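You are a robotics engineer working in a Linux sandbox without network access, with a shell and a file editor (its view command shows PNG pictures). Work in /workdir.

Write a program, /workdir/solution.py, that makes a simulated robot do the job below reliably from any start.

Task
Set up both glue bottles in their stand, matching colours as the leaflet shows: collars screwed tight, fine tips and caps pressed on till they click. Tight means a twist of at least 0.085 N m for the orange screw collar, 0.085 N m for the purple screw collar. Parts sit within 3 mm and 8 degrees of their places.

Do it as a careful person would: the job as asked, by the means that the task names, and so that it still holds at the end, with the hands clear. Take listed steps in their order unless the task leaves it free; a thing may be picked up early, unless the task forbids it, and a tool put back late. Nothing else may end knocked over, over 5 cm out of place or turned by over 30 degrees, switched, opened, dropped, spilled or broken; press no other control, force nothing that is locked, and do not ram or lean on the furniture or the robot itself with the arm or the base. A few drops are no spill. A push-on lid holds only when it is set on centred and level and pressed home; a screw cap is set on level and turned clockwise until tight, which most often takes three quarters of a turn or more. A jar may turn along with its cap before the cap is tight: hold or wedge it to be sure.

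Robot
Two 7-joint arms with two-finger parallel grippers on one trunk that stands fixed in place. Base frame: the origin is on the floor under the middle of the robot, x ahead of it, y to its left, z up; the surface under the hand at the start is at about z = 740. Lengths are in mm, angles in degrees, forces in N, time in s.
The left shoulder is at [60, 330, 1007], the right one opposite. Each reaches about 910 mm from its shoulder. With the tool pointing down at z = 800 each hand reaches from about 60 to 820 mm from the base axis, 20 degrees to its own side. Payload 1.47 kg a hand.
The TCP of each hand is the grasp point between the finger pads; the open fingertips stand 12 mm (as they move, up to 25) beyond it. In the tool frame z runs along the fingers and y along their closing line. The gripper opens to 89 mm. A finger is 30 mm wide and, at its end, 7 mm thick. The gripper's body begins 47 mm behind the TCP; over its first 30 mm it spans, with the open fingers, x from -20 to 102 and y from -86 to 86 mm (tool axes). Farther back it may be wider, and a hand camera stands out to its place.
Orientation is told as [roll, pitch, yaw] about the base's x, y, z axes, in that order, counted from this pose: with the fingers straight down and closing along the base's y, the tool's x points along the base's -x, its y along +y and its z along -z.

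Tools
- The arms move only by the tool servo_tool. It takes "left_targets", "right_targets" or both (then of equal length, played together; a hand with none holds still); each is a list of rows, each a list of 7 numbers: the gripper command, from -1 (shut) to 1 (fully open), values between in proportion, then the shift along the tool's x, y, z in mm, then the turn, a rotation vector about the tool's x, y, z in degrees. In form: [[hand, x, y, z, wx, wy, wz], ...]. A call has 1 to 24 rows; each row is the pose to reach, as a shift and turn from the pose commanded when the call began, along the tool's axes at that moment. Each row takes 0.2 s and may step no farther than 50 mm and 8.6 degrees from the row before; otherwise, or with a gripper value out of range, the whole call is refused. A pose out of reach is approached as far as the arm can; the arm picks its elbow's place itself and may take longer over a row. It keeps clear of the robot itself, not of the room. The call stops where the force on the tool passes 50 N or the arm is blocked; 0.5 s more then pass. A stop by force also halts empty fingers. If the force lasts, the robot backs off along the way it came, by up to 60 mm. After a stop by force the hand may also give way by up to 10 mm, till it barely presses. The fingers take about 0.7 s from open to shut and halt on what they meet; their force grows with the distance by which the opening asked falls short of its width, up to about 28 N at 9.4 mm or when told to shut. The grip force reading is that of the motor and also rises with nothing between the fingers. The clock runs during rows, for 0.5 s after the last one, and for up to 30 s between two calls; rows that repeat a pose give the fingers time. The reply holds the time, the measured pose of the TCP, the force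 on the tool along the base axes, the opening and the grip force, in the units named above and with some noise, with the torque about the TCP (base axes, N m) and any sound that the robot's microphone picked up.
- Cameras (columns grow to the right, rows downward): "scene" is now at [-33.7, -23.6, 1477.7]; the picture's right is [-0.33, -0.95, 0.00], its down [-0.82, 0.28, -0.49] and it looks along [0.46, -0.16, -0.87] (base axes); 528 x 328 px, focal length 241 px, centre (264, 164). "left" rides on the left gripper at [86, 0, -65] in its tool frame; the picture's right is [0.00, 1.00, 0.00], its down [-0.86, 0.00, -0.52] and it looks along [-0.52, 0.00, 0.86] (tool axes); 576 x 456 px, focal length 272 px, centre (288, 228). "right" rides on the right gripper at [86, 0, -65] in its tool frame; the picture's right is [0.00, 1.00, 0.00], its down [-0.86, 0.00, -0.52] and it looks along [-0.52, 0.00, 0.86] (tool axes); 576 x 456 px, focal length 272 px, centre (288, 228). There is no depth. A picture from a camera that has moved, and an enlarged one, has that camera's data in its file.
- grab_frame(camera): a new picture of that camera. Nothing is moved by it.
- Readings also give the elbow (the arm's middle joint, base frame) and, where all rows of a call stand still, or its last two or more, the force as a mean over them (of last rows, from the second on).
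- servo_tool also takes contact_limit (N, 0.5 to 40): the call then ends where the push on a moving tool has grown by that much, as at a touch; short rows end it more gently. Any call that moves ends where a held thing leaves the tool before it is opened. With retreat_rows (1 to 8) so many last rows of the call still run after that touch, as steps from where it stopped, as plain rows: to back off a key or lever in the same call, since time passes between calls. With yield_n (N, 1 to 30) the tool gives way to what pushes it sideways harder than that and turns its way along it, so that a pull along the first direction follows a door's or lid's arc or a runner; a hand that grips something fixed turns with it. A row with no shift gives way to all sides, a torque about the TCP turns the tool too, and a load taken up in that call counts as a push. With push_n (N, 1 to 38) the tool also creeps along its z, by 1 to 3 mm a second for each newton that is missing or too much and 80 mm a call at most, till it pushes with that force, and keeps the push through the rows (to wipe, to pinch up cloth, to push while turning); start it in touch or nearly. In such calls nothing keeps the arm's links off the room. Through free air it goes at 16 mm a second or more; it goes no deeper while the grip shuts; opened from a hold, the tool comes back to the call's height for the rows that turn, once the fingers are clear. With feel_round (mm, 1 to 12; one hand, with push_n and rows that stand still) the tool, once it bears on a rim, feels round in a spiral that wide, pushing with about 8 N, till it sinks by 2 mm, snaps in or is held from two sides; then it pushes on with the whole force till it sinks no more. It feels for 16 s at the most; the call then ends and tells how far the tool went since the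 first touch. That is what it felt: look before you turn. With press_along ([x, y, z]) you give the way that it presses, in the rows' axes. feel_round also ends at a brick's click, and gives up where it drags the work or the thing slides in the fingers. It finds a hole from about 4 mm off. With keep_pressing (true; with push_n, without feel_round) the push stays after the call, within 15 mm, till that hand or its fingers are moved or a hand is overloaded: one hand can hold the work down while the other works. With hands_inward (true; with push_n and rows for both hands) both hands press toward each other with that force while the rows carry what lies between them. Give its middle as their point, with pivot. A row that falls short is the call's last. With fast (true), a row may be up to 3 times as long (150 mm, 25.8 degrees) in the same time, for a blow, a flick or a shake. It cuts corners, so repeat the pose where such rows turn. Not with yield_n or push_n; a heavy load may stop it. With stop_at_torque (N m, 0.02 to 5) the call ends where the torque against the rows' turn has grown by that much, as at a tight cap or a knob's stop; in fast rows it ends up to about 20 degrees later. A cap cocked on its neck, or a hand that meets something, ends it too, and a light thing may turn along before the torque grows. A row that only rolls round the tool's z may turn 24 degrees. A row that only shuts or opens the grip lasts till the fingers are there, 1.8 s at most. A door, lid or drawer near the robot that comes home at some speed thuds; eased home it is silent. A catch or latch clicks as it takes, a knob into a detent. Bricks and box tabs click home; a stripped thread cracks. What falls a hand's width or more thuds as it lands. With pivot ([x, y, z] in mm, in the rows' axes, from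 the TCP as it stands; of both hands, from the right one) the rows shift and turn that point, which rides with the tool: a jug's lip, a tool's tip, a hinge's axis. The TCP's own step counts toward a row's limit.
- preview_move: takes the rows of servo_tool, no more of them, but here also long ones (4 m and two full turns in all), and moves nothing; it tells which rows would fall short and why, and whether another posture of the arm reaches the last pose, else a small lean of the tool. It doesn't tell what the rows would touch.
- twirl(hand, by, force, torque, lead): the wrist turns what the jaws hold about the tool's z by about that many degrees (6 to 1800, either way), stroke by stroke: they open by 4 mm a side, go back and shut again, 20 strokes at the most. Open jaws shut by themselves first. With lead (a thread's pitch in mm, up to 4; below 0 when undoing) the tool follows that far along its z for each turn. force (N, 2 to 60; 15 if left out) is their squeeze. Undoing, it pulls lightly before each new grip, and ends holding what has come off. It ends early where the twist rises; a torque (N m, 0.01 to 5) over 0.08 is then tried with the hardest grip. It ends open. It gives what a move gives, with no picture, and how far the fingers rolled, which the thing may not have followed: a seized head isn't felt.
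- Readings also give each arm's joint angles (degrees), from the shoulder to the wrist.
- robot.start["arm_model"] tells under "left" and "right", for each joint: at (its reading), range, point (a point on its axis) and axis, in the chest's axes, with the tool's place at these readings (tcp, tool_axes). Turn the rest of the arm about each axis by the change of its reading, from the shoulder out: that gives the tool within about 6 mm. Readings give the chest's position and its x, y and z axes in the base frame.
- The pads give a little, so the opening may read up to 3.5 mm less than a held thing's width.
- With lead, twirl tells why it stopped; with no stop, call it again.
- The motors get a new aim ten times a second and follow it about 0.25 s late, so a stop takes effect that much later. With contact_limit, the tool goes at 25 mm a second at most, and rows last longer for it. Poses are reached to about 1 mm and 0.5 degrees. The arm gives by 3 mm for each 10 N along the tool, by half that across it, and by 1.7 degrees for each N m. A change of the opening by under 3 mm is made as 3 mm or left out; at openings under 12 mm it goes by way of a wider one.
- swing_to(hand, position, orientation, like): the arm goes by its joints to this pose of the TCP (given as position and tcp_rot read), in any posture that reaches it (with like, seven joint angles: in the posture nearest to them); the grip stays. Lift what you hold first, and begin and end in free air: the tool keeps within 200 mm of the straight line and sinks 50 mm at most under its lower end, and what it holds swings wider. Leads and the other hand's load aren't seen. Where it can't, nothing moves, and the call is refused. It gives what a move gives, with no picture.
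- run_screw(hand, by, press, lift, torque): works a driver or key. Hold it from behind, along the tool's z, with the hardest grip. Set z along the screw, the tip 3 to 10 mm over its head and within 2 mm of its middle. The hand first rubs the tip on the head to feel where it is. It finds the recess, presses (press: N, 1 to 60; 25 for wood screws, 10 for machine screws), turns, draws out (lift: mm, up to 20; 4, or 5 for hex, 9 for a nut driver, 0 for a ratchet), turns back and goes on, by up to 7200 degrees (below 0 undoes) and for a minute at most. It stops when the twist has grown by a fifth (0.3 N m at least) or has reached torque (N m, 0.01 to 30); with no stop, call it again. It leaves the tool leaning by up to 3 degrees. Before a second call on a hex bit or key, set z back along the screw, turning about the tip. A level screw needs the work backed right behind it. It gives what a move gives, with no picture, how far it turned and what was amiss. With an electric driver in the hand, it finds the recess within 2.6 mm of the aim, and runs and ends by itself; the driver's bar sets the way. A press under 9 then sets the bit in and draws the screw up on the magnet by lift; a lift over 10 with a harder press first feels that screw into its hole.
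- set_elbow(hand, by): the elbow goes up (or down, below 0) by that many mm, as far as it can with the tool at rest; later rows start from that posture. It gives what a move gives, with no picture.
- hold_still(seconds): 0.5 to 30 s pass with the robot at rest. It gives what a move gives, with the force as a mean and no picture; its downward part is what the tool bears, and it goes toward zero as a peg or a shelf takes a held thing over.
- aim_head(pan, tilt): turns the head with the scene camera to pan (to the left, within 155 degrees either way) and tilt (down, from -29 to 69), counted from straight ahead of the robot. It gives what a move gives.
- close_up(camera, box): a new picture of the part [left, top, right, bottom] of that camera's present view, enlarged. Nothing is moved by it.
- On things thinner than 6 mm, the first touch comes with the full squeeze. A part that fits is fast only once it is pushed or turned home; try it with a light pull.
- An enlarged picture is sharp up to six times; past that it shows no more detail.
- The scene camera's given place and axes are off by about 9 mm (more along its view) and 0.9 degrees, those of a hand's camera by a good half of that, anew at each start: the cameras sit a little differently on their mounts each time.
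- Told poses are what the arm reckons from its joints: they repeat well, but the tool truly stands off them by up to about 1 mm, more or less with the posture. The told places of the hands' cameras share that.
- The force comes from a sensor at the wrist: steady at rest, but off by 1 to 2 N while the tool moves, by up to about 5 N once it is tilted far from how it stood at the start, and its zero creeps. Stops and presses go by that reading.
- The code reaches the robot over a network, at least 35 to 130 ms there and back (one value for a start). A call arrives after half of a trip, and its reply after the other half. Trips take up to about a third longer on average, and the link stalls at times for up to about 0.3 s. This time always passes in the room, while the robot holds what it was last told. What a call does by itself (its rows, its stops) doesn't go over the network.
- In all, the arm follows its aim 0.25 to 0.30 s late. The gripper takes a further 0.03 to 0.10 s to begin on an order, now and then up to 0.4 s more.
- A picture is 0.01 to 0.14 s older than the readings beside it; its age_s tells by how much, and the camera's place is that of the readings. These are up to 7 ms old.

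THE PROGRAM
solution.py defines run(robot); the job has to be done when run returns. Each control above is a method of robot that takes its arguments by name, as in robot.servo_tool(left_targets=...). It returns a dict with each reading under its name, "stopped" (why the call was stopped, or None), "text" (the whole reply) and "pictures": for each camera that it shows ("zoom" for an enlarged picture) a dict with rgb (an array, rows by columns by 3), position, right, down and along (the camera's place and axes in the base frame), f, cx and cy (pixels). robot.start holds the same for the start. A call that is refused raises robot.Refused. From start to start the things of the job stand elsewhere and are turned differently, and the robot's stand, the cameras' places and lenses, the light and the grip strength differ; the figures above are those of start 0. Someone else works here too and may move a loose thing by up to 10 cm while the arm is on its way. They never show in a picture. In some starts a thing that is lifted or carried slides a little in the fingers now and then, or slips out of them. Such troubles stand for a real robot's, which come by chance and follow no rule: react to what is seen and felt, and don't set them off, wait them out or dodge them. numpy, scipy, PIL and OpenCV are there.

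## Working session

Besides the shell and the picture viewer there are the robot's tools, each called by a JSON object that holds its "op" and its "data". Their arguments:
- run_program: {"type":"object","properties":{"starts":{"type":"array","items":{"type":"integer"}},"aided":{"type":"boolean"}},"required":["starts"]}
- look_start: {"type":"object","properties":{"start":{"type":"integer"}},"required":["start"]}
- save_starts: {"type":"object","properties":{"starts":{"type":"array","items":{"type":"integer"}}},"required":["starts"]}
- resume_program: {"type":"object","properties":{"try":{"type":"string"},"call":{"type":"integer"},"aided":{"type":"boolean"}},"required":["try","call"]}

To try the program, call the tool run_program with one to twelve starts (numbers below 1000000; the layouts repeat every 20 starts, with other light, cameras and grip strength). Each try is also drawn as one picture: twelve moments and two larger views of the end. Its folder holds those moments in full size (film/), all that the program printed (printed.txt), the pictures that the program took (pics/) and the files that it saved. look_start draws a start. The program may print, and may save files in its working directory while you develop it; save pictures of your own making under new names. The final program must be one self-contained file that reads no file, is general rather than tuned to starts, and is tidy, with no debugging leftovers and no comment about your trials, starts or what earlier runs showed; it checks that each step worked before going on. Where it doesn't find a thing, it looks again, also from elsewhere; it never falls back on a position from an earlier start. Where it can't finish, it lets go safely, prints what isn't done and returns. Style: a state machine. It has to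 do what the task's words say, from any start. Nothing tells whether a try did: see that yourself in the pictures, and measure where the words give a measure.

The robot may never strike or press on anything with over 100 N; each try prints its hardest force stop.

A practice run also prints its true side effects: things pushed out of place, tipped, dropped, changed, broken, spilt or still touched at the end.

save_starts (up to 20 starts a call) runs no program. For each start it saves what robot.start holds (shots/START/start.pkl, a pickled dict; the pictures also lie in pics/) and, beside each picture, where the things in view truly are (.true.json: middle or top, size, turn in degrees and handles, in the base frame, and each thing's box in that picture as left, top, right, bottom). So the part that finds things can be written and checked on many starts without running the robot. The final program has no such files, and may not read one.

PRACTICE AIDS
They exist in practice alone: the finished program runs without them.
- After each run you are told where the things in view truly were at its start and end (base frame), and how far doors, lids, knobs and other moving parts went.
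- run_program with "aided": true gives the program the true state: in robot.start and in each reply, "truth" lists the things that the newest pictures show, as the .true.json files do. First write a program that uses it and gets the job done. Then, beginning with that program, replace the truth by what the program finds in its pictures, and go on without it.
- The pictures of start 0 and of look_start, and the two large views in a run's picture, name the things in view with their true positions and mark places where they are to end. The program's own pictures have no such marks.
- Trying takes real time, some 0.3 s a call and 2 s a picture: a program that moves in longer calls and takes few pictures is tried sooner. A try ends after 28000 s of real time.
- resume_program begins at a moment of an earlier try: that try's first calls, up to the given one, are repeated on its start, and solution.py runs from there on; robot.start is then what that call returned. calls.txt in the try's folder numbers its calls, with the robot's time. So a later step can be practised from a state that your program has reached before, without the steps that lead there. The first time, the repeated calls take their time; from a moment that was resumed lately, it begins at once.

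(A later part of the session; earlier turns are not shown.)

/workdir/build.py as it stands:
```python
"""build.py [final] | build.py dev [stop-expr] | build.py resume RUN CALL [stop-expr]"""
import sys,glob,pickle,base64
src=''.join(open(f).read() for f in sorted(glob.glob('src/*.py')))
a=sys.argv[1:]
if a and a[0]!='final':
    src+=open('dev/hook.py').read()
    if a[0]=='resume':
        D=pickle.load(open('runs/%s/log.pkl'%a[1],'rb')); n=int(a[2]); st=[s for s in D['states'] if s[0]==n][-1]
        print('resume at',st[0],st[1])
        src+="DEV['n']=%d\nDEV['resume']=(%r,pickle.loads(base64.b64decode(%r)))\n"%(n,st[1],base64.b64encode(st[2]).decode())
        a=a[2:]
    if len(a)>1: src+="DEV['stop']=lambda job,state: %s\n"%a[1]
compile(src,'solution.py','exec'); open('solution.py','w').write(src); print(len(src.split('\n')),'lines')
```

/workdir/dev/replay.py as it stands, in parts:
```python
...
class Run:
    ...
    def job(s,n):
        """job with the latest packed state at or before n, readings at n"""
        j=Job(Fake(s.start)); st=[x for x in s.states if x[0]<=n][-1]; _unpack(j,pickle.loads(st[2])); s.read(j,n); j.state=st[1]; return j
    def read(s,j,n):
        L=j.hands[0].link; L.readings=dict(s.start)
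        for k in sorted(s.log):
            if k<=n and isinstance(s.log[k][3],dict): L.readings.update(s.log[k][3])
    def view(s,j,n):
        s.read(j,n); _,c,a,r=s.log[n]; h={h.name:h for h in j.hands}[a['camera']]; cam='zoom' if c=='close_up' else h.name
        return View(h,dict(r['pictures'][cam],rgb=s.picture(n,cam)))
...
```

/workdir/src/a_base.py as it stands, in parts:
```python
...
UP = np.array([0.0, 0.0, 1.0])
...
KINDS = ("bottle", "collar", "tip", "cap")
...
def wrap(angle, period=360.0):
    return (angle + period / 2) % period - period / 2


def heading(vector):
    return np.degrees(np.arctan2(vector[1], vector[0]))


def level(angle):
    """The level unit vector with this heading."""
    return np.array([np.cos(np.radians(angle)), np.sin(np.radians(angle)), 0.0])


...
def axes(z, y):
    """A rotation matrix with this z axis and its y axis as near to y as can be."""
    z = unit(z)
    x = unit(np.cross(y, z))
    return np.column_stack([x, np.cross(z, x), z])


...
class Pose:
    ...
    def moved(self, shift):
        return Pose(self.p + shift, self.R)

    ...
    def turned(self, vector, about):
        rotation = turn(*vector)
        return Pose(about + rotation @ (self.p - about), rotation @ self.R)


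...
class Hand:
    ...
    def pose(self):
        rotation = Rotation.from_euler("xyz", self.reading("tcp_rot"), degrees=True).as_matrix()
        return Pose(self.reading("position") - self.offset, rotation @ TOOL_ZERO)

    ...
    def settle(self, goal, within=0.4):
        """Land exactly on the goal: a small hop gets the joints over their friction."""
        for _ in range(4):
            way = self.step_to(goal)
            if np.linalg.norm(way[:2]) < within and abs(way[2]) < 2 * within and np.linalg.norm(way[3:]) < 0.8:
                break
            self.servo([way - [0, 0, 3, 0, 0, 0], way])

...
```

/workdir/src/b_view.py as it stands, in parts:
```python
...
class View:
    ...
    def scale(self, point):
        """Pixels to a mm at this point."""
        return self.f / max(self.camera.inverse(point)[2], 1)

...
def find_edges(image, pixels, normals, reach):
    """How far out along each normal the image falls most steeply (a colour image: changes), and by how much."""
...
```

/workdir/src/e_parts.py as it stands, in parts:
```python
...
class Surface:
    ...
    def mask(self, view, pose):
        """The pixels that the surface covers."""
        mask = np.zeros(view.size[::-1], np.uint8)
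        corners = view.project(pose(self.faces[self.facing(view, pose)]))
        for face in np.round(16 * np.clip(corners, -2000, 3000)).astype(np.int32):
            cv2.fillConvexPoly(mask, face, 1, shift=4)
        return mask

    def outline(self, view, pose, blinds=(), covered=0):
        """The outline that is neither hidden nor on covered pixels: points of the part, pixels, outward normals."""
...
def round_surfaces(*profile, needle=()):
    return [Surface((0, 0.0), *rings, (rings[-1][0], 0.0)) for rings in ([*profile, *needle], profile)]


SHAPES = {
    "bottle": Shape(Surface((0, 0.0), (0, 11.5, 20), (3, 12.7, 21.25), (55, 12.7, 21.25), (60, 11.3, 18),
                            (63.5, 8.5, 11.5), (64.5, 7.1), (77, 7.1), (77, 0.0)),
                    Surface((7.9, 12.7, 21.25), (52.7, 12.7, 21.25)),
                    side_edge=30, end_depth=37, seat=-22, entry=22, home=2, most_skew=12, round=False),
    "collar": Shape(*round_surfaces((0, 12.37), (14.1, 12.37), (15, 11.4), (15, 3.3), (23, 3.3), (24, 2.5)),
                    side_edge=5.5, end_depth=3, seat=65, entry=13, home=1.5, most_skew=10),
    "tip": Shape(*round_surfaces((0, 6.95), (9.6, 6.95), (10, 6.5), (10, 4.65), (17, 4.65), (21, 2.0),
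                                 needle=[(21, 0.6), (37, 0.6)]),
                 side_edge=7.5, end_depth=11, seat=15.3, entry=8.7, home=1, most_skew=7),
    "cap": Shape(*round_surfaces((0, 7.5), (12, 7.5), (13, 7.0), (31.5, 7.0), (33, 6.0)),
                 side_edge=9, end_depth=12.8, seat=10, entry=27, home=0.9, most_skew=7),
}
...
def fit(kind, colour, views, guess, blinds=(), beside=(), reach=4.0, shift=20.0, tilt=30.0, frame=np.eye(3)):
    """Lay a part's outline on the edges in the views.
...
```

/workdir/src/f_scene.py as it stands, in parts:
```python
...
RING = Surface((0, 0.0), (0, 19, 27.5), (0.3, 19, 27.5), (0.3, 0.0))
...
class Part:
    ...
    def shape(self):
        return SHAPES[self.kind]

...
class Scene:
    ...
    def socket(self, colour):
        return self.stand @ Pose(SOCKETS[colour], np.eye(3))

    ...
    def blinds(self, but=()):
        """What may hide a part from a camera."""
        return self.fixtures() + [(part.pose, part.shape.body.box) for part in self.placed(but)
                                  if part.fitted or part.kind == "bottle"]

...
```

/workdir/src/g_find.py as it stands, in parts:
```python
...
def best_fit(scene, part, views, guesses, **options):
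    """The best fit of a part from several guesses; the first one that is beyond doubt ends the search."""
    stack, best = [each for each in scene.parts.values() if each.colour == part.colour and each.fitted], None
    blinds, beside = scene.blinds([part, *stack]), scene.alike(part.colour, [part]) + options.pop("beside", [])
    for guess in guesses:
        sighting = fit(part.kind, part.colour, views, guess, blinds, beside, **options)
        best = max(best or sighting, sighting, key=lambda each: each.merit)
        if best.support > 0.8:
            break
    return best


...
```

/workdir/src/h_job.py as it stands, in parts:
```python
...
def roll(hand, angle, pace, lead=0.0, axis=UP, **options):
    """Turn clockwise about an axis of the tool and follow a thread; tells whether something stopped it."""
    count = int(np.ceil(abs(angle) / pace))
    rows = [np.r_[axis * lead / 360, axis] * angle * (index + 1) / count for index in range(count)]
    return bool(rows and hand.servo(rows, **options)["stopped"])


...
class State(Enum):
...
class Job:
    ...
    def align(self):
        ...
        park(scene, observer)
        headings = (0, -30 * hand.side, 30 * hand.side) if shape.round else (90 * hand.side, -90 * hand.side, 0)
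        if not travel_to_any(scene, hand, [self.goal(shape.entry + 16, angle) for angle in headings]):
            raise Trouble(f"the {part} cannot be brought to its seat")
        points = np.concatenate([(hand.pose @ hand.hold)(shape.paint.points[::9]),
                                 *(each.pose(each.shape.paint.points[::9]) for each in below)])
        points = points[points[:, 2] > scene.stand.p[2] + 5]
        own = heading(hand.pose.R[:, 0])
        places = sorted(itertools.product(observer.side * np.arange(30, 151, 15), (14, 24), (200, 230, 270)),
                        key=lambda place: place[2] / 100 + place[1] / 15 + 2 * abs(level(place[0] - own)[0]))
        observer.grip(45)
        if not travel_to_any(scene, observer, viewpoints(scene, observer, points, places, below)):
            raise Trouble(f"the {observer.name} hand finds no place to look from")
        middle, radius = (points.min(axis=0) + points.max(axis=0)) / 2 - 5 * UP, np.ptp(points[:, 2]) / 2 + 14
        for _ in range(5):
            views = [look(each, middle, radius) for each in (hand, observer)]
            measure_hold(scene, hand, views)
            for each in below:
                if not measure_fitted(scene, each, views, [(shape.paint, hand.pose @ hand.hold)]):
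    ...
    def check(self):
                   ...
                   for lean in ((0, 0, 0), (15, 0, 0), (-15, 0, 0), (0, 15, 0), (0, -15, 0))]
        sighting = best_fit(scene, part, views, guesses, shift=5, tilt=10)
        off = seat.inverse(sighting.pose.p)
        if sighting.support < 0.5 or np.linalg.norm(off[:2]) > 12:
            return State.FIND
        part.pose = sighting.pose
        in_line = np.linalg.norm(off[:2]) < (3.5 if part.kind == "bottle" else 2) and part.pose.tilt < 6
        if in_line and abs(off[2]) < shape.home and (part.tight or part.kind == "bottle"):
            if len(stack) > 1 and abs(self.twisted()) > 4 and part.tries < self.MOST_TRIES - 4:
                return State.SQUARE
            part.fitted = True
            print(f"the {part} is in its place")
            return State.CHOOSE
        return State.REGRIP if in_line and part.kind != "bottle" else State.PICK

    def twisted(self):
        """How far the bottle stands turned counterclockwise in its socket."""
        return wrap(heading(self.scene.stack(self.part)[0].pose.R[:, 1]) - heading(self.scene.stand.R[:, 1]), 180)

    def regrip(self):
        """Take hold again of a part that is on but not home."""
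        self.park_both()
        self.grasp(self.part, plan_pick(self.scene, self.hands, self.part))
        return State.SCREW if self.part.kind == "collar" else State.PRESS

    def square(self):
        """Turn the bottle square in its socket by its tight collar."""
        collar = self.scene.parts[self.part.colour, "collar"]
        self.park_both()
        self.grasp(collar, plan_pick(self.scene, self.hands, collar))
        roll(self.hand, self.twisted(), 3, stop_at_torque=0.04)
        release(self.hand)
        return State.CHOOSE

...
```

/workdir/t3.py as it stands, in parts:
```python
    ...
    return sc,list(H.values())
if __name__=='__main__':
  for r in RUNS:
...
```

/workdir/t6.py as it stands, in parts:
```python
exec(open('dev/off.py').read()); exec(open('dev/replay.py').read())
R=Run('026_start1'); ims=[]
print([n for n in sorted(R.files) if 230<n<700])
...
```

View /workdir/v/a.png

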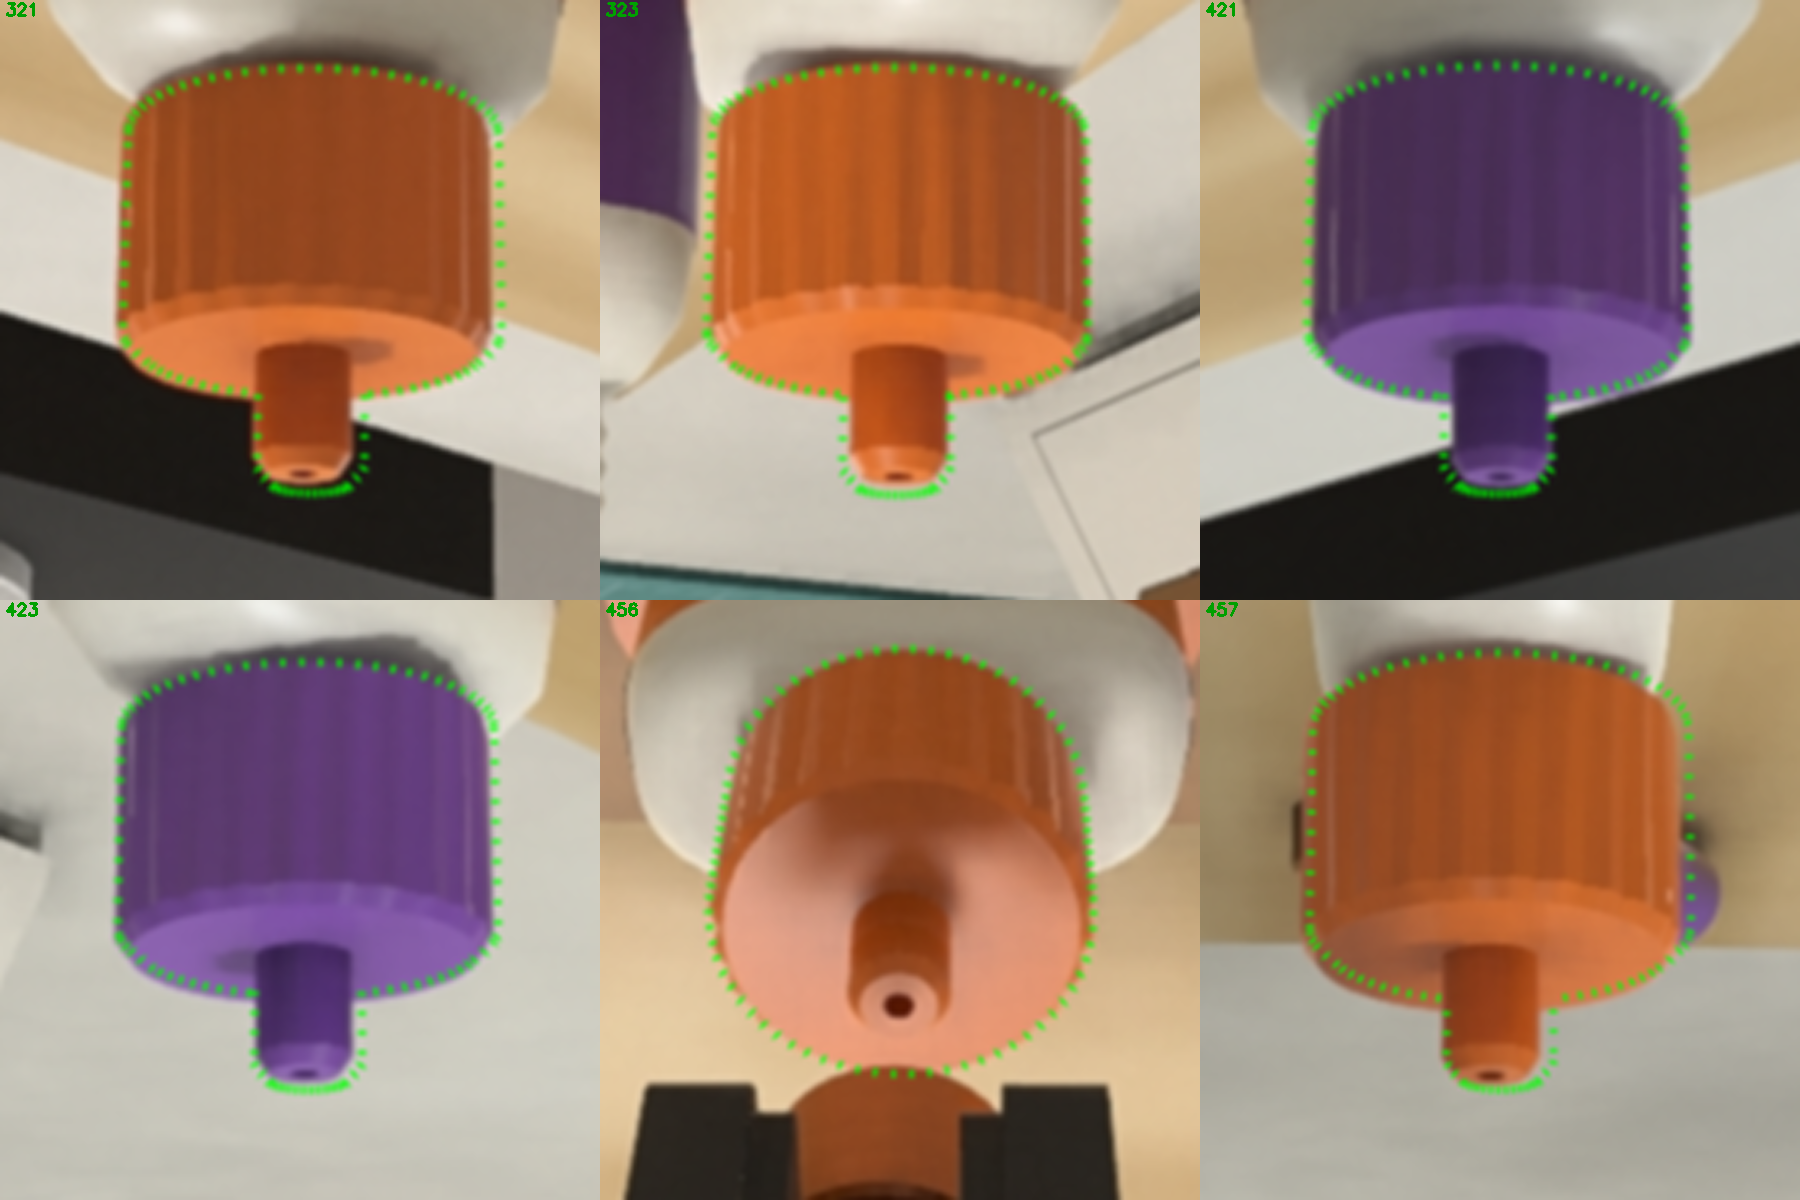

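```bash
cd /workdir && cat > t7.py <<'E'
exec(open('dev/off.py').read()); exec(open('dev/replay.py').read())
import collections
R=Run('026_start1')
sets={'collar':[((321,323),'orange',324),((421,423),'purple',424),((456,457),'orange',462),((519,520),'purple',526)],
'tip':[((482,484),'orange',485),((548,550),'purple',551),((584,585),'orange',591),((658,659),'purple',663)],
'cap':[((619,621),'orange',622),((691,693),'purple',694),((697,699),'orange',699)],
'bottle':[((134,136),'orange',137),((217,219),'purple',220),((321,323),'orange',324),((421,423),'purple',424)]}
def report(kind):
    G=collections.defaultdict(list)
    for ns,col,m in sets[kind]:
        j=R.job(m); sc=j.scene; p=sc.parts[col,kind]; vs=[R.view(j,n) for n in ns]
        stack=[e for e in sc.parts.values() if e.colour==col and e.pose and e.fitted]
        bl=sc.blinds([p,*stack]); beside=[(RING,sc.socket(col))]+[(e.shape.paint,e.pose) for e in stack if e is not p and KINDS.index(e.kind)<KINDS.index(kind)]
        s=fit(kind,col,vs,Pose(p.pose.p,axes(UP,p.pose.R[:,1])),bl,beside,reach=3,shift=3,tilt=(.1,.1,10))
        s2=fit(kind,col,vs,s.pose,bl,beside,reach=3,shift=3,tilt=10)
        print(kind,ns,'sup %.2f miss %.2f z %.2f free tilt %.1f'%(s.support,s.miss,s.pose.p[2]-sc.stand.p[2],s2.pose.tilt))
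        for v in vs:
            cov=sum(a.mask(v,b) for a,b in beside); pts,px,n=SHAPES[kind].paint.outline(v,s.pose,bl,cov)
            if len(pts)<4: continue
            off=find_edges(v.rgb,px,n,1.2*v.scale(s.pose.p))[0]/v.scale(s.pose.p)
            for q,o,nn in zip(pts,off,n):
                side=abs(nn[0])>.8
                G[('side' if side else 'end',round(q[2]/(3 if side else .1))*(3 if side else .1),round(np.hypot(*q[:2])) if kind!='bottle' else 0)].append(o)
    for k in sorted(G):
        if len(G[k])>8: print('   ',k[0],'h%.1f r%d'%k[1:],len(G[k]),'%.2f'%np.median(G[k]),'%.2f'%np.mean(np.clip(G[k],-.8,.8)))
if __name__=='__main__':
    for k in sets: report(k)
E
python t7.py
```

```text
collar (321, 323) sup 0.69 miss 0.26 z 42.72 free tilt 5.0
collar (421, 423) sup 0.66 miss 0.28 z 42.46 free tilt 3.5
collar (456, 457) sup 0.69 miss 0.27 z 42.93 free tilt 5.2
collar (519, 520) sup 0.72 miss 0.24 z 42.88 free tilt 5.2
    end h0.0 r12 154 0.92 0.47
    end h14.1 r12 62 0.25 0.30
    end h14.6 r12 12 0.65 0.59
    end h15.0 r11 118 0.88 0.78
    end h23.5 r3 12 -0.18 -0.21
    end h24.0 r2 83 -0.12 -0.16
    side h0.0 r12 62 -0.10 -0.10
    side h3.0 r12 32 0.00 -0.01
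    side h6.0 r12 32 0.06 0.05
    side h9.0 r12 32 0.07 0.11
    side h12.0 r12 48 0.08 0.07
    side h15.0 r12 52 0.09 0.03
    side h21.0 r3 36 -0.11 -0.09
    side h24.0 r3 11 -0.26 -0.31
tip (482, 484) sup 0.97 miss 0.13 z 58.32 free tilt 0.3
tip (548, 550) sup 0.96 miss 0.13 z 58.28 free tilt 0.8
tip (584, 585) sup 0.93 miss 0.18 z 58.62 free tilt 0.9
tip (658, 659) sup 0.83 miss 0.21 z 58.10 free tilt 1.8
    end h9.6 r7 15 0.00 -0.01
    end h9.8 r7 12 -0.09 -0.13
    end h10.0 r6 26 -0.00 -0.02
    end h17.0 r5 21 -0.24 -0.22
    end h21.0 r2 85 0.02 -0.14
    side h3.0 r7 12 -0.22 -0.24
    side h6.0 r7 24 -0.22 -0.23
    side h9.0 r7 44 -0.22 -0.24
    side h12.0 r5 24 -0.07 -0.06
    side h15.0 r5 24 -0.06 -0.05
    side h18.0 r3 12 0.09 0.06
    side h18.0 r4 24 0.08 0.05
    side h18.0 r5 24 -0.07 -0.08
    side h21.0 r2 12 0.10 0.07
cap (619, 621) sup 0.96 miss 0.11 z 68.58 free tilt 0.2
cap (691, 693) sup 0.97 miss 0.13 z 68.57 free tilt 0.1
cap (697, 699) sup 0.96 miss 0.10 z 68.67 free tilt 0.2
    end h0.0 r7 17 -0.03 -0.03
    end h33.0 r6 88 0.01 -0.07
    side h0.0 r7 12 -0.13 -0.13
    side h0.0 r8 12 -0.06 -0.07
    side h3.0 r8 24 -0.07 -0.05
    side h6.0 r8 24 -0.05 0.00
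    side h9.0 r8 24 -0.04 0.00
    side h12.0 r7 21 0.01 0.03
    side h12.0 r8 12 0.01 0.02
    side h15.0 r7 24 0.00 0.04
    side h18.0 r7 36 0.04 0.03
    side h21.0 r7 24 0.05 0.05
    side h24.0 r7 24 0.03 0.04
    side h27.0 r7 24 -0.06 -0.00
    side h30.0 r7 31 -0.15 -0.17
    side h33.0 r6 13 -0.20 -0.28
    side h33.0 r7 12 -0.29 -0.34
bottle (134, 136) sup 0.85 miss 0.11 z -21.94 free tilt 0.1
bottle (217, 219) sup 0.88 miss 0.12 z -21.76 free tilt 0.4
bottle (321, 323) sup 0.85 miss 0.11 z -21.82 free tilt 0.2
bottle (421, 423) sup 0.87 miss 0.11 z -22.11 free tilt 0.2
    end h52.7 r0 291 -0.01 -0.03
    side h30.0 r0 20 -0.01 -0.03
    side h33.0 r0 32 -0.13 -0.19
    side h36.0 r0 32 0.02 -0.11
    side h39.0 r0 32 0.04 -0.01
    side h42.0 r0 32 0.10 0.02
    side h45.0 r0 32 0.09 0.01
    side h48.0 r0 32 0.10 0.08
    side h51.0 r0 32 0.12 0.01
    side h54.0 r0 45 -0.06 -0.15
```

```bash
cd /workdir && cat > t8.py <<'E'
__name__='x'
exec(open('t7.py').read())
for prof in [((0, 12.4), (14.6, 12.4), (15.8, 11.4), (15.8, 3.15), (22.8, 3.15), (24, 2.3)),((0, 12.4), (14.9, 12.4), (16, 11.4), (16, 3.15), (22.8, 3.15), (24, 2.3))]:
    b,p=round_surfaces(*prof); SHAPES['collar']=replace(SHAPES['collar'],body=b,paint=p); report('collar')
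b,p=round_surfaces((0, 6.75), (9.6, 6.75), (10, 6.4), (10, 4.6), (17, 4.6), (21, 2.05),needle=[(21, 0.6), (37, 0.6)]); SHAPES['tip']=replace(SHAPES['tip'],body=b,paint=p); report('tip')
E
python t8.py
```

```text
collar (321, 323) sup 0.89 miss 0.15 z 42.80 free tilt 1.0
collar (421, 423) sup 0.84 miss 0.17 z 42.55 free tilt 0.9
collar (456, 457) sup 0.85 miss 0.16 z 42.83 free tilt 1.3
collar (519, 520) sup 0.83 miss 0.17 z 42.79 free tilt 1.4
    end h0.0 r12 154 0.96 0.46
    end h14.6 r12 50 0.02 0.11
    end h14.9 r12 12 0.10 0.18
    end h15.5 r12 12 0.12 0.22
    end h15.8 r11 129 0.12 0.16
    end h24.0 r2 84 -0.10 -0.13
    side h0.0 r12 64 -0.12 -0.12
    side h3.0 r12 32 -0.01 -0.03
    side h6.0 r12 32 0.04 0.08
    side h9.0 r12 32 0.03 0.09
    side h12.0 r12 32 0.03 0.03
    side h15.0 r12 68 -0.01 -0.07
    side h21.0 r3 24 0.08 0.09
    side h24.0 r3 24 -0.04 -0.04
collar (321, 323) sup 0.89 miss 0.12 z 42.70 free tilt 0.4
collar (421, 423) sup 0.84 miss 0.15 z 42.45 free tilt 0.4
collar (456, 457) sup 0.83 miss 0.16 z 42.67 free tilt 0.8
collar (519, 520) sup 0.84 miss 0.17 z 42.63 free tilt 0.7
    end h0.0 r12 154 0.84 0.43
    end h14.9 r12 56 -0.04 0.08
    end h15.4 r12 12 0.03 0.14
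    end h16.0 r11 128 0.03 0.09
    end h24.0 r2 86 -0.01 -0.03
    side h0.0 r12 60 -0.17 -0.16
    side h3.0 r12 32 -0.01 -0.04
    side h6.0 r12 32 0.03 0.04
    side h9.0 r12 32 0.03 0.09
    side h12.0 r12 32 0.03 0.03
    side h15.0 r12 68 -0.03 -0.09
    side h21.0 r3 24 0.05 0.05
    side h24.0 r3 24 0.02 0.00
tip (482, 484) sup 0.97 miss 0.08 z 58.33 free tilt 0.2
tip (548, 550) sup 0.97 miss 0.08 z 58.30 free tilt 0.5
tip (584, 585) sup 0.94 miss 0.13 z 58.64 free tilt 0.6
tip (658, 659) sup 0.82 miss 0.18 z 58.19 free tilt 2.7
    end h9.8 r7 12 0.01 0.04
    end h10.0 r6 30 0.03 -0.01
    end h17.0 r5 19 -0.16 -0.16
    end h21.0 r2 85 -0.02 -0.18
    side h6.0 r7 23 -0.01 -0.03
    side h9.0 r7 41 -0.01 -0.02
    side h12.0 r5 24 -0.04 -0.02
    side h15.0 r5 24 -0.02 0.00
    side h18.0 r3 12 0.05 0.04
    side h18.0 r4 24 0.04 0.06
    side h18.0 r5 21 -0.06 -0.05
    side h21.0 r2 15 0.03 0.01
```

```bash
cd /workdir && cat > dev/ed.py <<'E'
def sub(f,a,b):
    f='/workdir/src/'+f; s=open(f).read(); assert s.count(a)==1,(f,a,s.count(a)); open(f,'w').write(s.replace(a,b))
def between(f,a,b,new):
    f='/workdir/src/'+f; s=open(f).read(); i=s.index(a); j=s.index(b,i) if b else len(s); open(f,'w').write(s[:i]+new+s[j:])
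E
python - <<'E'
exec(open('dev/ed.py').read())
sub('e_parts.py','(0, 12.37), (14.1, 12.37), (15, 11.4), (15, 3.3), (23, 3.3), (24, 2.5)','(0, 12.4), (14.9, 12.4), (16, 11.4), (16, 3.15), (22.8, 3.15), (24, 2.3)')
sub('e_parts.py','seat=65, entry=13','seat=64.7, entry=13')
sub('e_parts.py','(0, 6.95), (9.6, 6.95), (10, 6.5), (10, 4.65), (17, 4.65), (21, 2.0)','(0, 6.75), (9.6, 6.75), (10, 6.4), (10, 4.6), (17, 4.6), (21, 2.05)')
sub('e_parts.py','seat=15.3, entry=8.7','seat=15.7, entry=8.3')
sub('e_parts.py','seat=10, entry=27','seat=10.2, entry=27')
sub('g_find.py','''        best = max(best or sighting, sighting, key=lambda each: each.merit)
''','''        if best is None or sighting.merit > best.merit + 0.06:
            best = sighting
''')
sub('h_job.py','''        places = sorted(itertools.product(observer.side * np.arange(30, 151, 15), (14, 24), (200, 230, 270)),
                        key=lambda place: place[2] / 100 + place[1] / 15 + 2 * abs(level(place[0] - own)[0]))
''','''        angles = [angle for angle in observer.side * np.arange(30, 151, 15) if abs(level(angle - own)[1]) > 0.6]
        places = sorted(itertools.product(angles, (14, 24), (200, 230, 270)),
                        key=lambda place: place[2] / 100 + place[1] / 15 + 2 * abs(level(place[0] - own)[0]))
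''')
sub('h_job.py','''            if len(stack) > 1 and abs(self.twisted()) > 4 and part.tries < self.MOST_TRIES - 4:
                return State.SQUARE
''','''            shift, twist = self.play()
            untidy = abs(twist) > 4 or (part.kind == "cap" and np.linalg.norm(shift) > 1.6)
            if untidy and len(stack) > 1 and part.tries < self.MOST_TRIES - 4:
                return State.SQUARE
''')
between('h_job.py','    def twisted(self):','    def regrip(self):','''    def play(self):
        """The level shift and the turn that would bring the bottle to the middle of its socket."""
        bottle, socket = self.scene.stack(self.part)[0].pose, self.scene.socket(self.part.colour)
        return (socket.p - bottle.p) * (1, 1, 0), wrap(heading(socket.R[:, 1]) - heading(bottle.R[:, 1]), 180)

''')
sub('h_job.py','''        """Turn the bottle square in its socket by its tight collar."""''','''        """Set the bottle square and centred in its socket, holding it by its tight collar."""''')
sub('h_job.py','''        roll(self.hand, self.twisted(), 3, stop_at_torque=0.04)
''','''        (shift, twist), pose = self.play(), self.hand.pose
        self.hand.settle(pose.turned(twist * UP, pose.p).moved(shift))
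''')
E
python build.py dev
```

```text
1879 lines
```

{"op": "run_program", "data": {"starts": [0,4,5,7,12,14,16,19,2,3,9,17], "aided": true}}

```text
start 0: the program ran to its end; ended at 1150 s after 781 calls; force stops 0; side effects: none; picture: runs/027_start0/film.png
truly, at the start (base frame, mm): orange label glue bottle middle [465.0, -248.0, 787.0], turned -125.0 degrees; purple label glue bottle middle [565.0, -231.0, 778.0], turned -159.0 degrees; orange screw collar middle [292.0, -2.0, 761.0], turned -7.0 degrees; orange fine tip middle [418.0, 109.0, 756.0], turned 68.0 degrees; orange tall cap middle [393.0, -405.0, 747.0], turned 104.0 degrees; purple screw collar middle [325.0, -400.0, 752.0], turned -55.0 degrees; purple tall cap middle [252.0, 172.0, 752.0], turned 112.0 degrees; foam sticker f middle [540.0, -573.0, 754.0], turned -90.0 degrees; glue bottle stand middle [430.0, -70.0, 763.0], turned -90.0 degrees; red foam heart middle [537.0, -639.0, 754.0], turned -90.0 degrees; foam sticker p middle [618.0, -573.0, 754.0], turned -90.0 degrees; glue parts board middle [395.0, -70.0, 749.0], turned -90.0 degrees; foam sticker c middle [618.0, -639.0, 754.0], turned -90.0 degrees; foam sticker o middle [540.0, -705.0, 754.0], turned -90.0 degrees; glue bottle leaflet middle [712.0, -109.0, 873.0], turned -92.0 degrees; foam sticker r middle [696.0, -573.0, 754.0], turned -90.0 degrees
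truly, at the end (base frame, mm): orange label glue bottle middle [430.0, -30.0, 793.0], turned 91.0 degrees; purple label glue bottle middle [430.0, -111.0, 793.0], turned -88.0 degrees; orange screw collar middle [430.0, -30.0, 832.0], turned -57.0 degrees; orange fine tip middle [430.0, -30.0, 854.0], turned -14.0 degrees; orange tall cap middle [430.0, -30.0, 862.0], turned 0.0 degrees; purple screw collar middle [430.0, -111.0, 832.0], turned -35.0 degrees; purple fine tip middle [430.0, -111.0, 854.0], turned 13.0 degrees; purple tall cap middle [430.0, -111.0, 862.0], turned 140.0 degrees; foam sticker f middle [540.0, -573.0, 754.0], turned -90.0 degrees; red foam heart middle [537.0, -639.0, 754.0], turned -90.0 degrees; foam sticker o middle [540.0, -705.0, 754.0], turned -90.0 degrees; foam sticker p middle [618.0, -573.0, 754.0], turned -90.0 degrees; foam sticker c middle [618.0, -639.0, 754.0], turned -90.0 degrees; foam sticker n middle [618.0, -705.0, 754.0], turned -90.0 degrees
5.9] r[  -0.1    1.  -179.9] F[-2.2 -1.3 17.9] T[-0.04, 0.06, -0.02] gap 14.8
      #757 r p[ 428.6 -111.3  885.8] r[  -0.3    1.4 -180. ] F[-1.3 -1.6 22. ] T[-0.06, 0.02, -0.02] gap 14.8
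      #758 r p[ 428.8 -111.1  884.6] r[  -0.4    1.4 -179.9] F[-0.7 -0.8 23.3] T[0.0, -0.04, -0.02] gap 14.8
      #759 r p[ 428.2 -111.3  882.1] r[   0.     1.3 -179.9] F[ 0.2  0.2 23.2] T[0.03, -0.08, -0.02] gap 14.8
      #760 None ['heard: snap']
      #760 r p[ 428.  -111.7  880.2] r[  -0.1    1.4 -179.9] F[ 1.4  1.3 23.7] T[0.06, -0.12, -0.01] gap 14.4
      #761 r p[ 427.4 -112.3  880.6] r[  -0.3    0.8 -179.8] F[ 1.6  2.1 15.9] T[0.07, -0.14, -0.02] gap 14.4
      #762 r p[ 427.1 -112.2  880.7] r[   0.2    0.6 -179.8] F[1.3 1.2 8.4] T[0.1, -0.14, -0.01] gap 14.4
      #763 r p[ 427.1 -112.3  880.8] r[   0.3    0.3 -179.8] F[0.8 1.4 4. ] T[0.07, -0.14, -0.01] gap 14.4
      #764 r p[ 426.6 -112.3  880.8] r[  0.3   0.4 179.7] F[0.6 1.2 1.9] T[0.01, -0.12, -0.01] gap 14.4
      #765 r p[ 427.8 -112.1  880.6] r[   0.2    0.3 -179.8] F[-0.7  0.8  3. ] T[0.02, -0.02, -0.04] gap 14.4
      #766 r p[ 428.2 -111.8  880.5] r[   0.4    0.7 -179.7] F[-0.8  0.3  0.5] T[-0.04, -0.06, -0.02] gap 14.4
    #766 press -> (True, np.float64(-4.734209904464365))
#768 t1127 cpu26 CHECK purple cap right
    #774 measure_fitted purple bottle sup 0.85 miss 0.14 c[ 429.4 -110.5  793.2] tilt 0.0 hd 92 | err[-0.6  0.5  0.2] tilt 0 yaw -88.0
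    #774 measure_fitted purple collar sup 0.98 miss 0.09 c[ 429.5 -110.4  831.4] tilt 0.0 hd 86 | err[-0.5  0.6 -0.6] tilt 0 yaw -35.0
    #774 measure_fitted purple tip sup 0.72 miss 0.16 c[ 429.5 -110.4  854.5] tilt 0.0 hd 90 | err[-0.5  0.6  0.5] tilt 0 yaw 13.0
    #774 check purple cap sup 0.95 miss 0.15 c[ 429.6 -110.5  862. ] tilt 0.1 hd 90 | err[-0.4  0.5  0. ] tilt 0 yaw 140.0
the purple cap is in its place
#774 t1135 cpu26 CHECK orange cap right
    #780 measure_fitted orange bottle sup 0.83 miss 0.16 c[429.6 -31.  793.7] tilt 0.0 hd 90 | err[-0.4 -1.   0.7] tilt 0 yaw 91.0
    #780 measure_fitted orange collar sup 1.00 miss 0.07 c[429.6 -30.9 831.8] tilt 0.0 hd 89 | err[-0.4 -0.9 -0.2] tilt 0 yaw -57.0
    #780 measure_fitted orange tip sup 0.80 miss 0.06 c[429.5 -30.8 854.2] tilt 0.0 hd 91 | err[-0.5 -0.8  0.2] tilt 0 yaw -14.0
    #780 check orange cap sup 0.91 miss 0.15 c[429.6 -30.9 862.3] tilt 0.1 hd 91 | err[-0.4 -0.9  0.3] tilt 0 yaw 0.0
the orange cap is in its place
#780 t1147 cpu26 FINISH orange cap right
both glue bottles are set up

start 4: the program ran to its end; ended at 1601 s after 1016 calls; force stops 0; side effects: none; picture: runs/027_start4/film.png
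truly, at the start (base frame, mm): orange label glue bottle middle [614.0, -222.0, 762.0], turned -102.0 degrees; purple label glue bottle middle [550.0, -65.0, 787.0], turned -126.0 degrees; orange screw collar middle [322.0, 6.0, 761.0], turned -142.0 degrees; orange fine tip middle [481.0, 245.0, 756.0], turned -61.0 degrees; orange tall cap middle [465.0, -143.0, 756.0], turned 20.0 degrees; purple screw collar middle [294.0, -52.0, 752.0], turned -41.0 degrees; purple fine tip middle [345.0, -225.0, 756.0], turned -5.0 degrees; purple tall cap middle [424.0, 153.0, 756.0], turned 33.0 degrees; glue bottle stand middle [480.0, -20.0, 763.0], turned -90.0 degrees; glue parts board middle [445.0, -20.0, 749.0], turned -90.0 degrees; glue bottle leaflet middle [754.0, -104.0, 873.0], turned -98.0 degrees
truly, at the end (base frame, mm): orange label glue bottle middle [480.0, 20.0, 793.0], turned 91.0 degrees; purple label glue bottle middle [480.0, -60.0, 793.0], turned 93.0 degrees; orange screw collar middle [480.0, 20.0, 832.0], turned -79.0 degrees; orange fine tip middle [480.0, 20.0, 854.0], turned -19.0 degrees; orange tall cap middle [480.0, 20.0, 862.0], turned -64.0 degrees; purple screw collar middle [480.0, -60.0, 832.0], turned -42.0 degrees; purple fine tip middle [480.0, -60.0, 854.0], turned -15.0 degrees; purple tall cap middle [480.0, -60.0, 862.0], turned 163.0 degrees; red foam heart middle [587.0, -589.0, 754.0], turned -90.0 degrees; foam sticker f middle [590.0, -523.0, 754.0], turned -90.0 degrees; foam sticker o middle [590.0, -655.0, 754.0], turned -90.0 degrees
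 T[0.01, -0.1, 0.03] gap 14.4
      #991 r p[481.6 -58.5 886.5] r[   0.2    0.4 -180. ] F[-0.6 -0.4 -0.9] T[0.03, -0.1, 0.03] gap 14.4
      #992 r p[481.8 -59.4 885.9] r[   0.1    0.4 -180. ] F[-1.   0.3  1.7] T[0.01, -0.07, 0.03] gap 14.4
      #993 r p[482.1 -59.2 885.8] r[  0.1   0.2 179.9] F[-0.9 -0.4  5.4] T[-0.05, -0.07, 0.03] gap 14.4
      #994 r p[482.  -59.3 885.7] r[ -0.1   0.4 180. ] F[-0.7 -0.1  8.1] T[0.0, -0.06, 0.03] gap 14.4
      #995 r p[481.9 -59.2 885.6] r[ -0.2   0.5 179.9] F[-1.1 -0.7 12.7] T[-0.01, -0.1, 0.03] gap 14.4
      #996 None ['heard: snap']
      #996 r p[481.4 -59.5 884.9] r[ -0.2   0.6 180. ] F[-0.7 -0.1 14.1] T[-0.01, -0.09, 0.03] gap 14.4
      #997 r p[481.5 -59.4 884.9] r[  0.1   0.1 179.9] F[0.2 0.6 6.4] T[0.05, -0.14, 0.03] gap 14.4
      #998 r p[481.1 -59.3 885.1] r[  0.2   0.  179.9] F[-0.2 -0.1  3.9] T[0.01, -0.21, 0.03] gap 14.4
      #999 r p[480.7 -59.3 884.9] r[  0.3  -0.2 179.9] F[-0.4  0.   1.1] T[0.02, -0.17, 0.02] gap 14.4
      #1000 r p[481.1 -59.1 884.9] r[   0.3    0.1 -179.7] F[-1.3 -0.3  2.6] T[-0.02, -0.04, 0.03] gap 14.4
      #1001 r p[481.8 -59.3 885. ] r[   0.3    0.1 -179.7] F[-0.8 -0.1  0. ] T[-0.01, -0.06, 0.03] gap 14.4
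    #1001 press -> (True, np.float64(-0.16276828103673324))
#1003 t1578 cpu39 CHECK purple cap right
    #1009 measure_fitted purple bottle sup 0.87 miss 0.15 c[480.1 -59.4 793.8] tilt 0.1 hd 93 | err[0.1 0.6 0.8] tilt 0 yaw 93.0
    #1009 measure_fitted purple collar sup 0.79 miss 0.25 c[479.9 -59.5 831.5] tilt 0.1 hd 91 | err[-0.1  0.5 -0.5] tilt 0 yaw -42.0
    #1009 measure_fitted purple tip sup 0.84 miss 0.11 c[479.9 -59.5 854.4] tilt 0.0 hd 93 | err[-0.1  0.5  0.4] tilt 0 yaw -15.0
    #1009 check purple cap sup 0.87 miss 0.22 c[479.9 -59.4 861.9] tilt 0.7 hd 91 | err[-0.1  0.6 -0.1] tilt 0 yaw 163.0
the purple cap is in its place
#1009 t1586 cpu40 CHECK orange cap right
    #1015 measure_fitted orange bottle sup 0.84 miss 0.13 c[480.1  21.1 794.2] tilt 0.0 hd 91 | err[0.1 1.1 1.2] tilt 0 yaw 91.0
    #1015 measure_fitted orange collar sup 0.85 miss 0.18 c[480.1  21.2 832.1] tilt 0.0 hd 90 | err[0.1 1.2 0.1] tilt 0 yaw -79.0
    #1015 measure_fitted orange tip sup 0.72 miss 0.06 c[480.2  21.2 854.3] tilt 0.0 hd 90 | err[0.2 1.2 0.3] tilt 0 yaw -19.0
    #1015 check orange cap sup 0.94 miss 0.14 c[480.3  21.2 862.5] tilt 0.0 hd 90 | err[0.3 1.2 0.5] tilt 0 yaw -64.0
the orange cap is in its place
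#1015 t1597 cpu40 FINISH orange cap right
both glue bottles are set up

start 5: the program ran to its end; ended at 2089 s after 1616 calls; force stops 0; side effects: none; picture: runs/027_start5/film.png
truly, at the start (base frame, mm): orange label glue bottle middle [674.0, 76.0, 752.0], turned 103.0 degrees; purple label glue bottle middle [664.0, 196.0, 752.0], turned 88.0 degrees; orange screw collar middle [369.0, 295.0, 761.0], turned 117.0 degrees; orange fine tip middle [548.0, 261.0, 756.0], turned -18.0 degrees; orange tall cap middle [402.0, -64.0, 756.0], turned -89.0 degrees; purple screw collar middle [393.0, 226.0, 761.0], turned -26.0 degrees; purple fine tip middle [499.0, 278.0, 756.0], turned -58.0 degrees; purple tall cap middle [345.0, 191.0, 747.0], turned 168.0 degrees; glue bottle stand middle [530.0, 130.0, 763.0], turned -90.0 degrees; glue parts board middle [495.0, 130.0, 749.0], turned -90.0 degrees; glue bottle leaflet middle [805.0, 210.0, 873.0], turned -86.0 degrees
truly, at the end (base frame, mm): orange label glue bottle middle [530.0, 171.0, 793.0], turned -88.0 degrees; purple label glue bottle middle [530.0, 91.0, 793.0], turned 90.0 degrees; orange screw collar middle [530.0, 171.0, 832.0], turned 129.0 degrees; orange fine tip middle [530.0, 171.0, 854.0], turned 42.0 degrees; orange tall cap middle [530.0, 171.0, 862.0], turned 16.0 degrees; purple screw collar middle [530.0, 91.0, 832.0], turned -9.0 degrees; purple fine tip middle [530.0, 91.0, 854.0], turned 19.0 degrees; purple tall cap middle [530.0, 91.0, 862.0], turned -102.0 degrees; foam sticker o middle [640.0, -505.0, 754.0], turned -90.0 degrees
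5 18.8] T[0.1, 0.04, 0.02] gap 0.0
      #1592 l p[530.3  90.1 902.4] r[  0.2   0.5 179.8] F[ 0.3 -0.6 22.6] T[0.09, 0.04, 0.02] gap 0.0
      #1593 l p[530.5  90.3 902.3] r[   0.2    0.3 -179.7] F[ 0.1 -1.  25.4] T[0.07, 0.01, 0.0] gap 0.0
      #1594 l p[530.5  90.  902.2] r[   0.3    0.4 -179.7] F[-0.4 -0.5 29.6] T[0.1, 0.04, 0.0] gap 0.0
      #1595 l p[530.3  90.  902.2] r[  0.    0.4 179.8] F[ 0.1 -0.7 32. ] T[0.07, 0.0, 0.02] gap 0.0
      #1596 l p[530.6  90.4 902.1] r[  0.4   0.2 179.8] F[-0.1 -1.1 34.5] T[0.06, -0.01, 0.02] gap 0.0
      #1597 l p[530.7  90.  902. ] r[   0.     0.1 -179.8] F[-0.3 -0.8 38.5] T[0.07, 0.0, -0.01] gap 0.0
      #1598 l p[530.6  90.2 902. ] r[   0.1    0.3 -179.8] F[ 0.  -1.  41.1] T[0.06, 0.02, 0.0] gap 0.0
      #1599 l p[530.3  90.4 902.2] r[  0.    0.1 179.7] F[ 1.5 -1.7 33.8] T[0.04, -0.07, 0.01] gap 0.0
      #1600 l p[530.2  90.6 902.3] r[  -0.1   -0.3 -179.8] F[ 2.4 -2.1 28.1] T[0.04, -0.12, -0.01] gap 0.0
      #1601 l p[529.7  90.7 902.4] r[  -0.3   -0.6 -179.8] F[ 2.4 -2.  21.6] T[0.06, -0.12, -0.01] gap 0.0
      #1602 l p[529.3  91.2 902.6] r[ -0.2  -0.6 179.9] F[ 1.8 -1.9 15.8] T[0.03, -0.06, 0.0] gap 0.0
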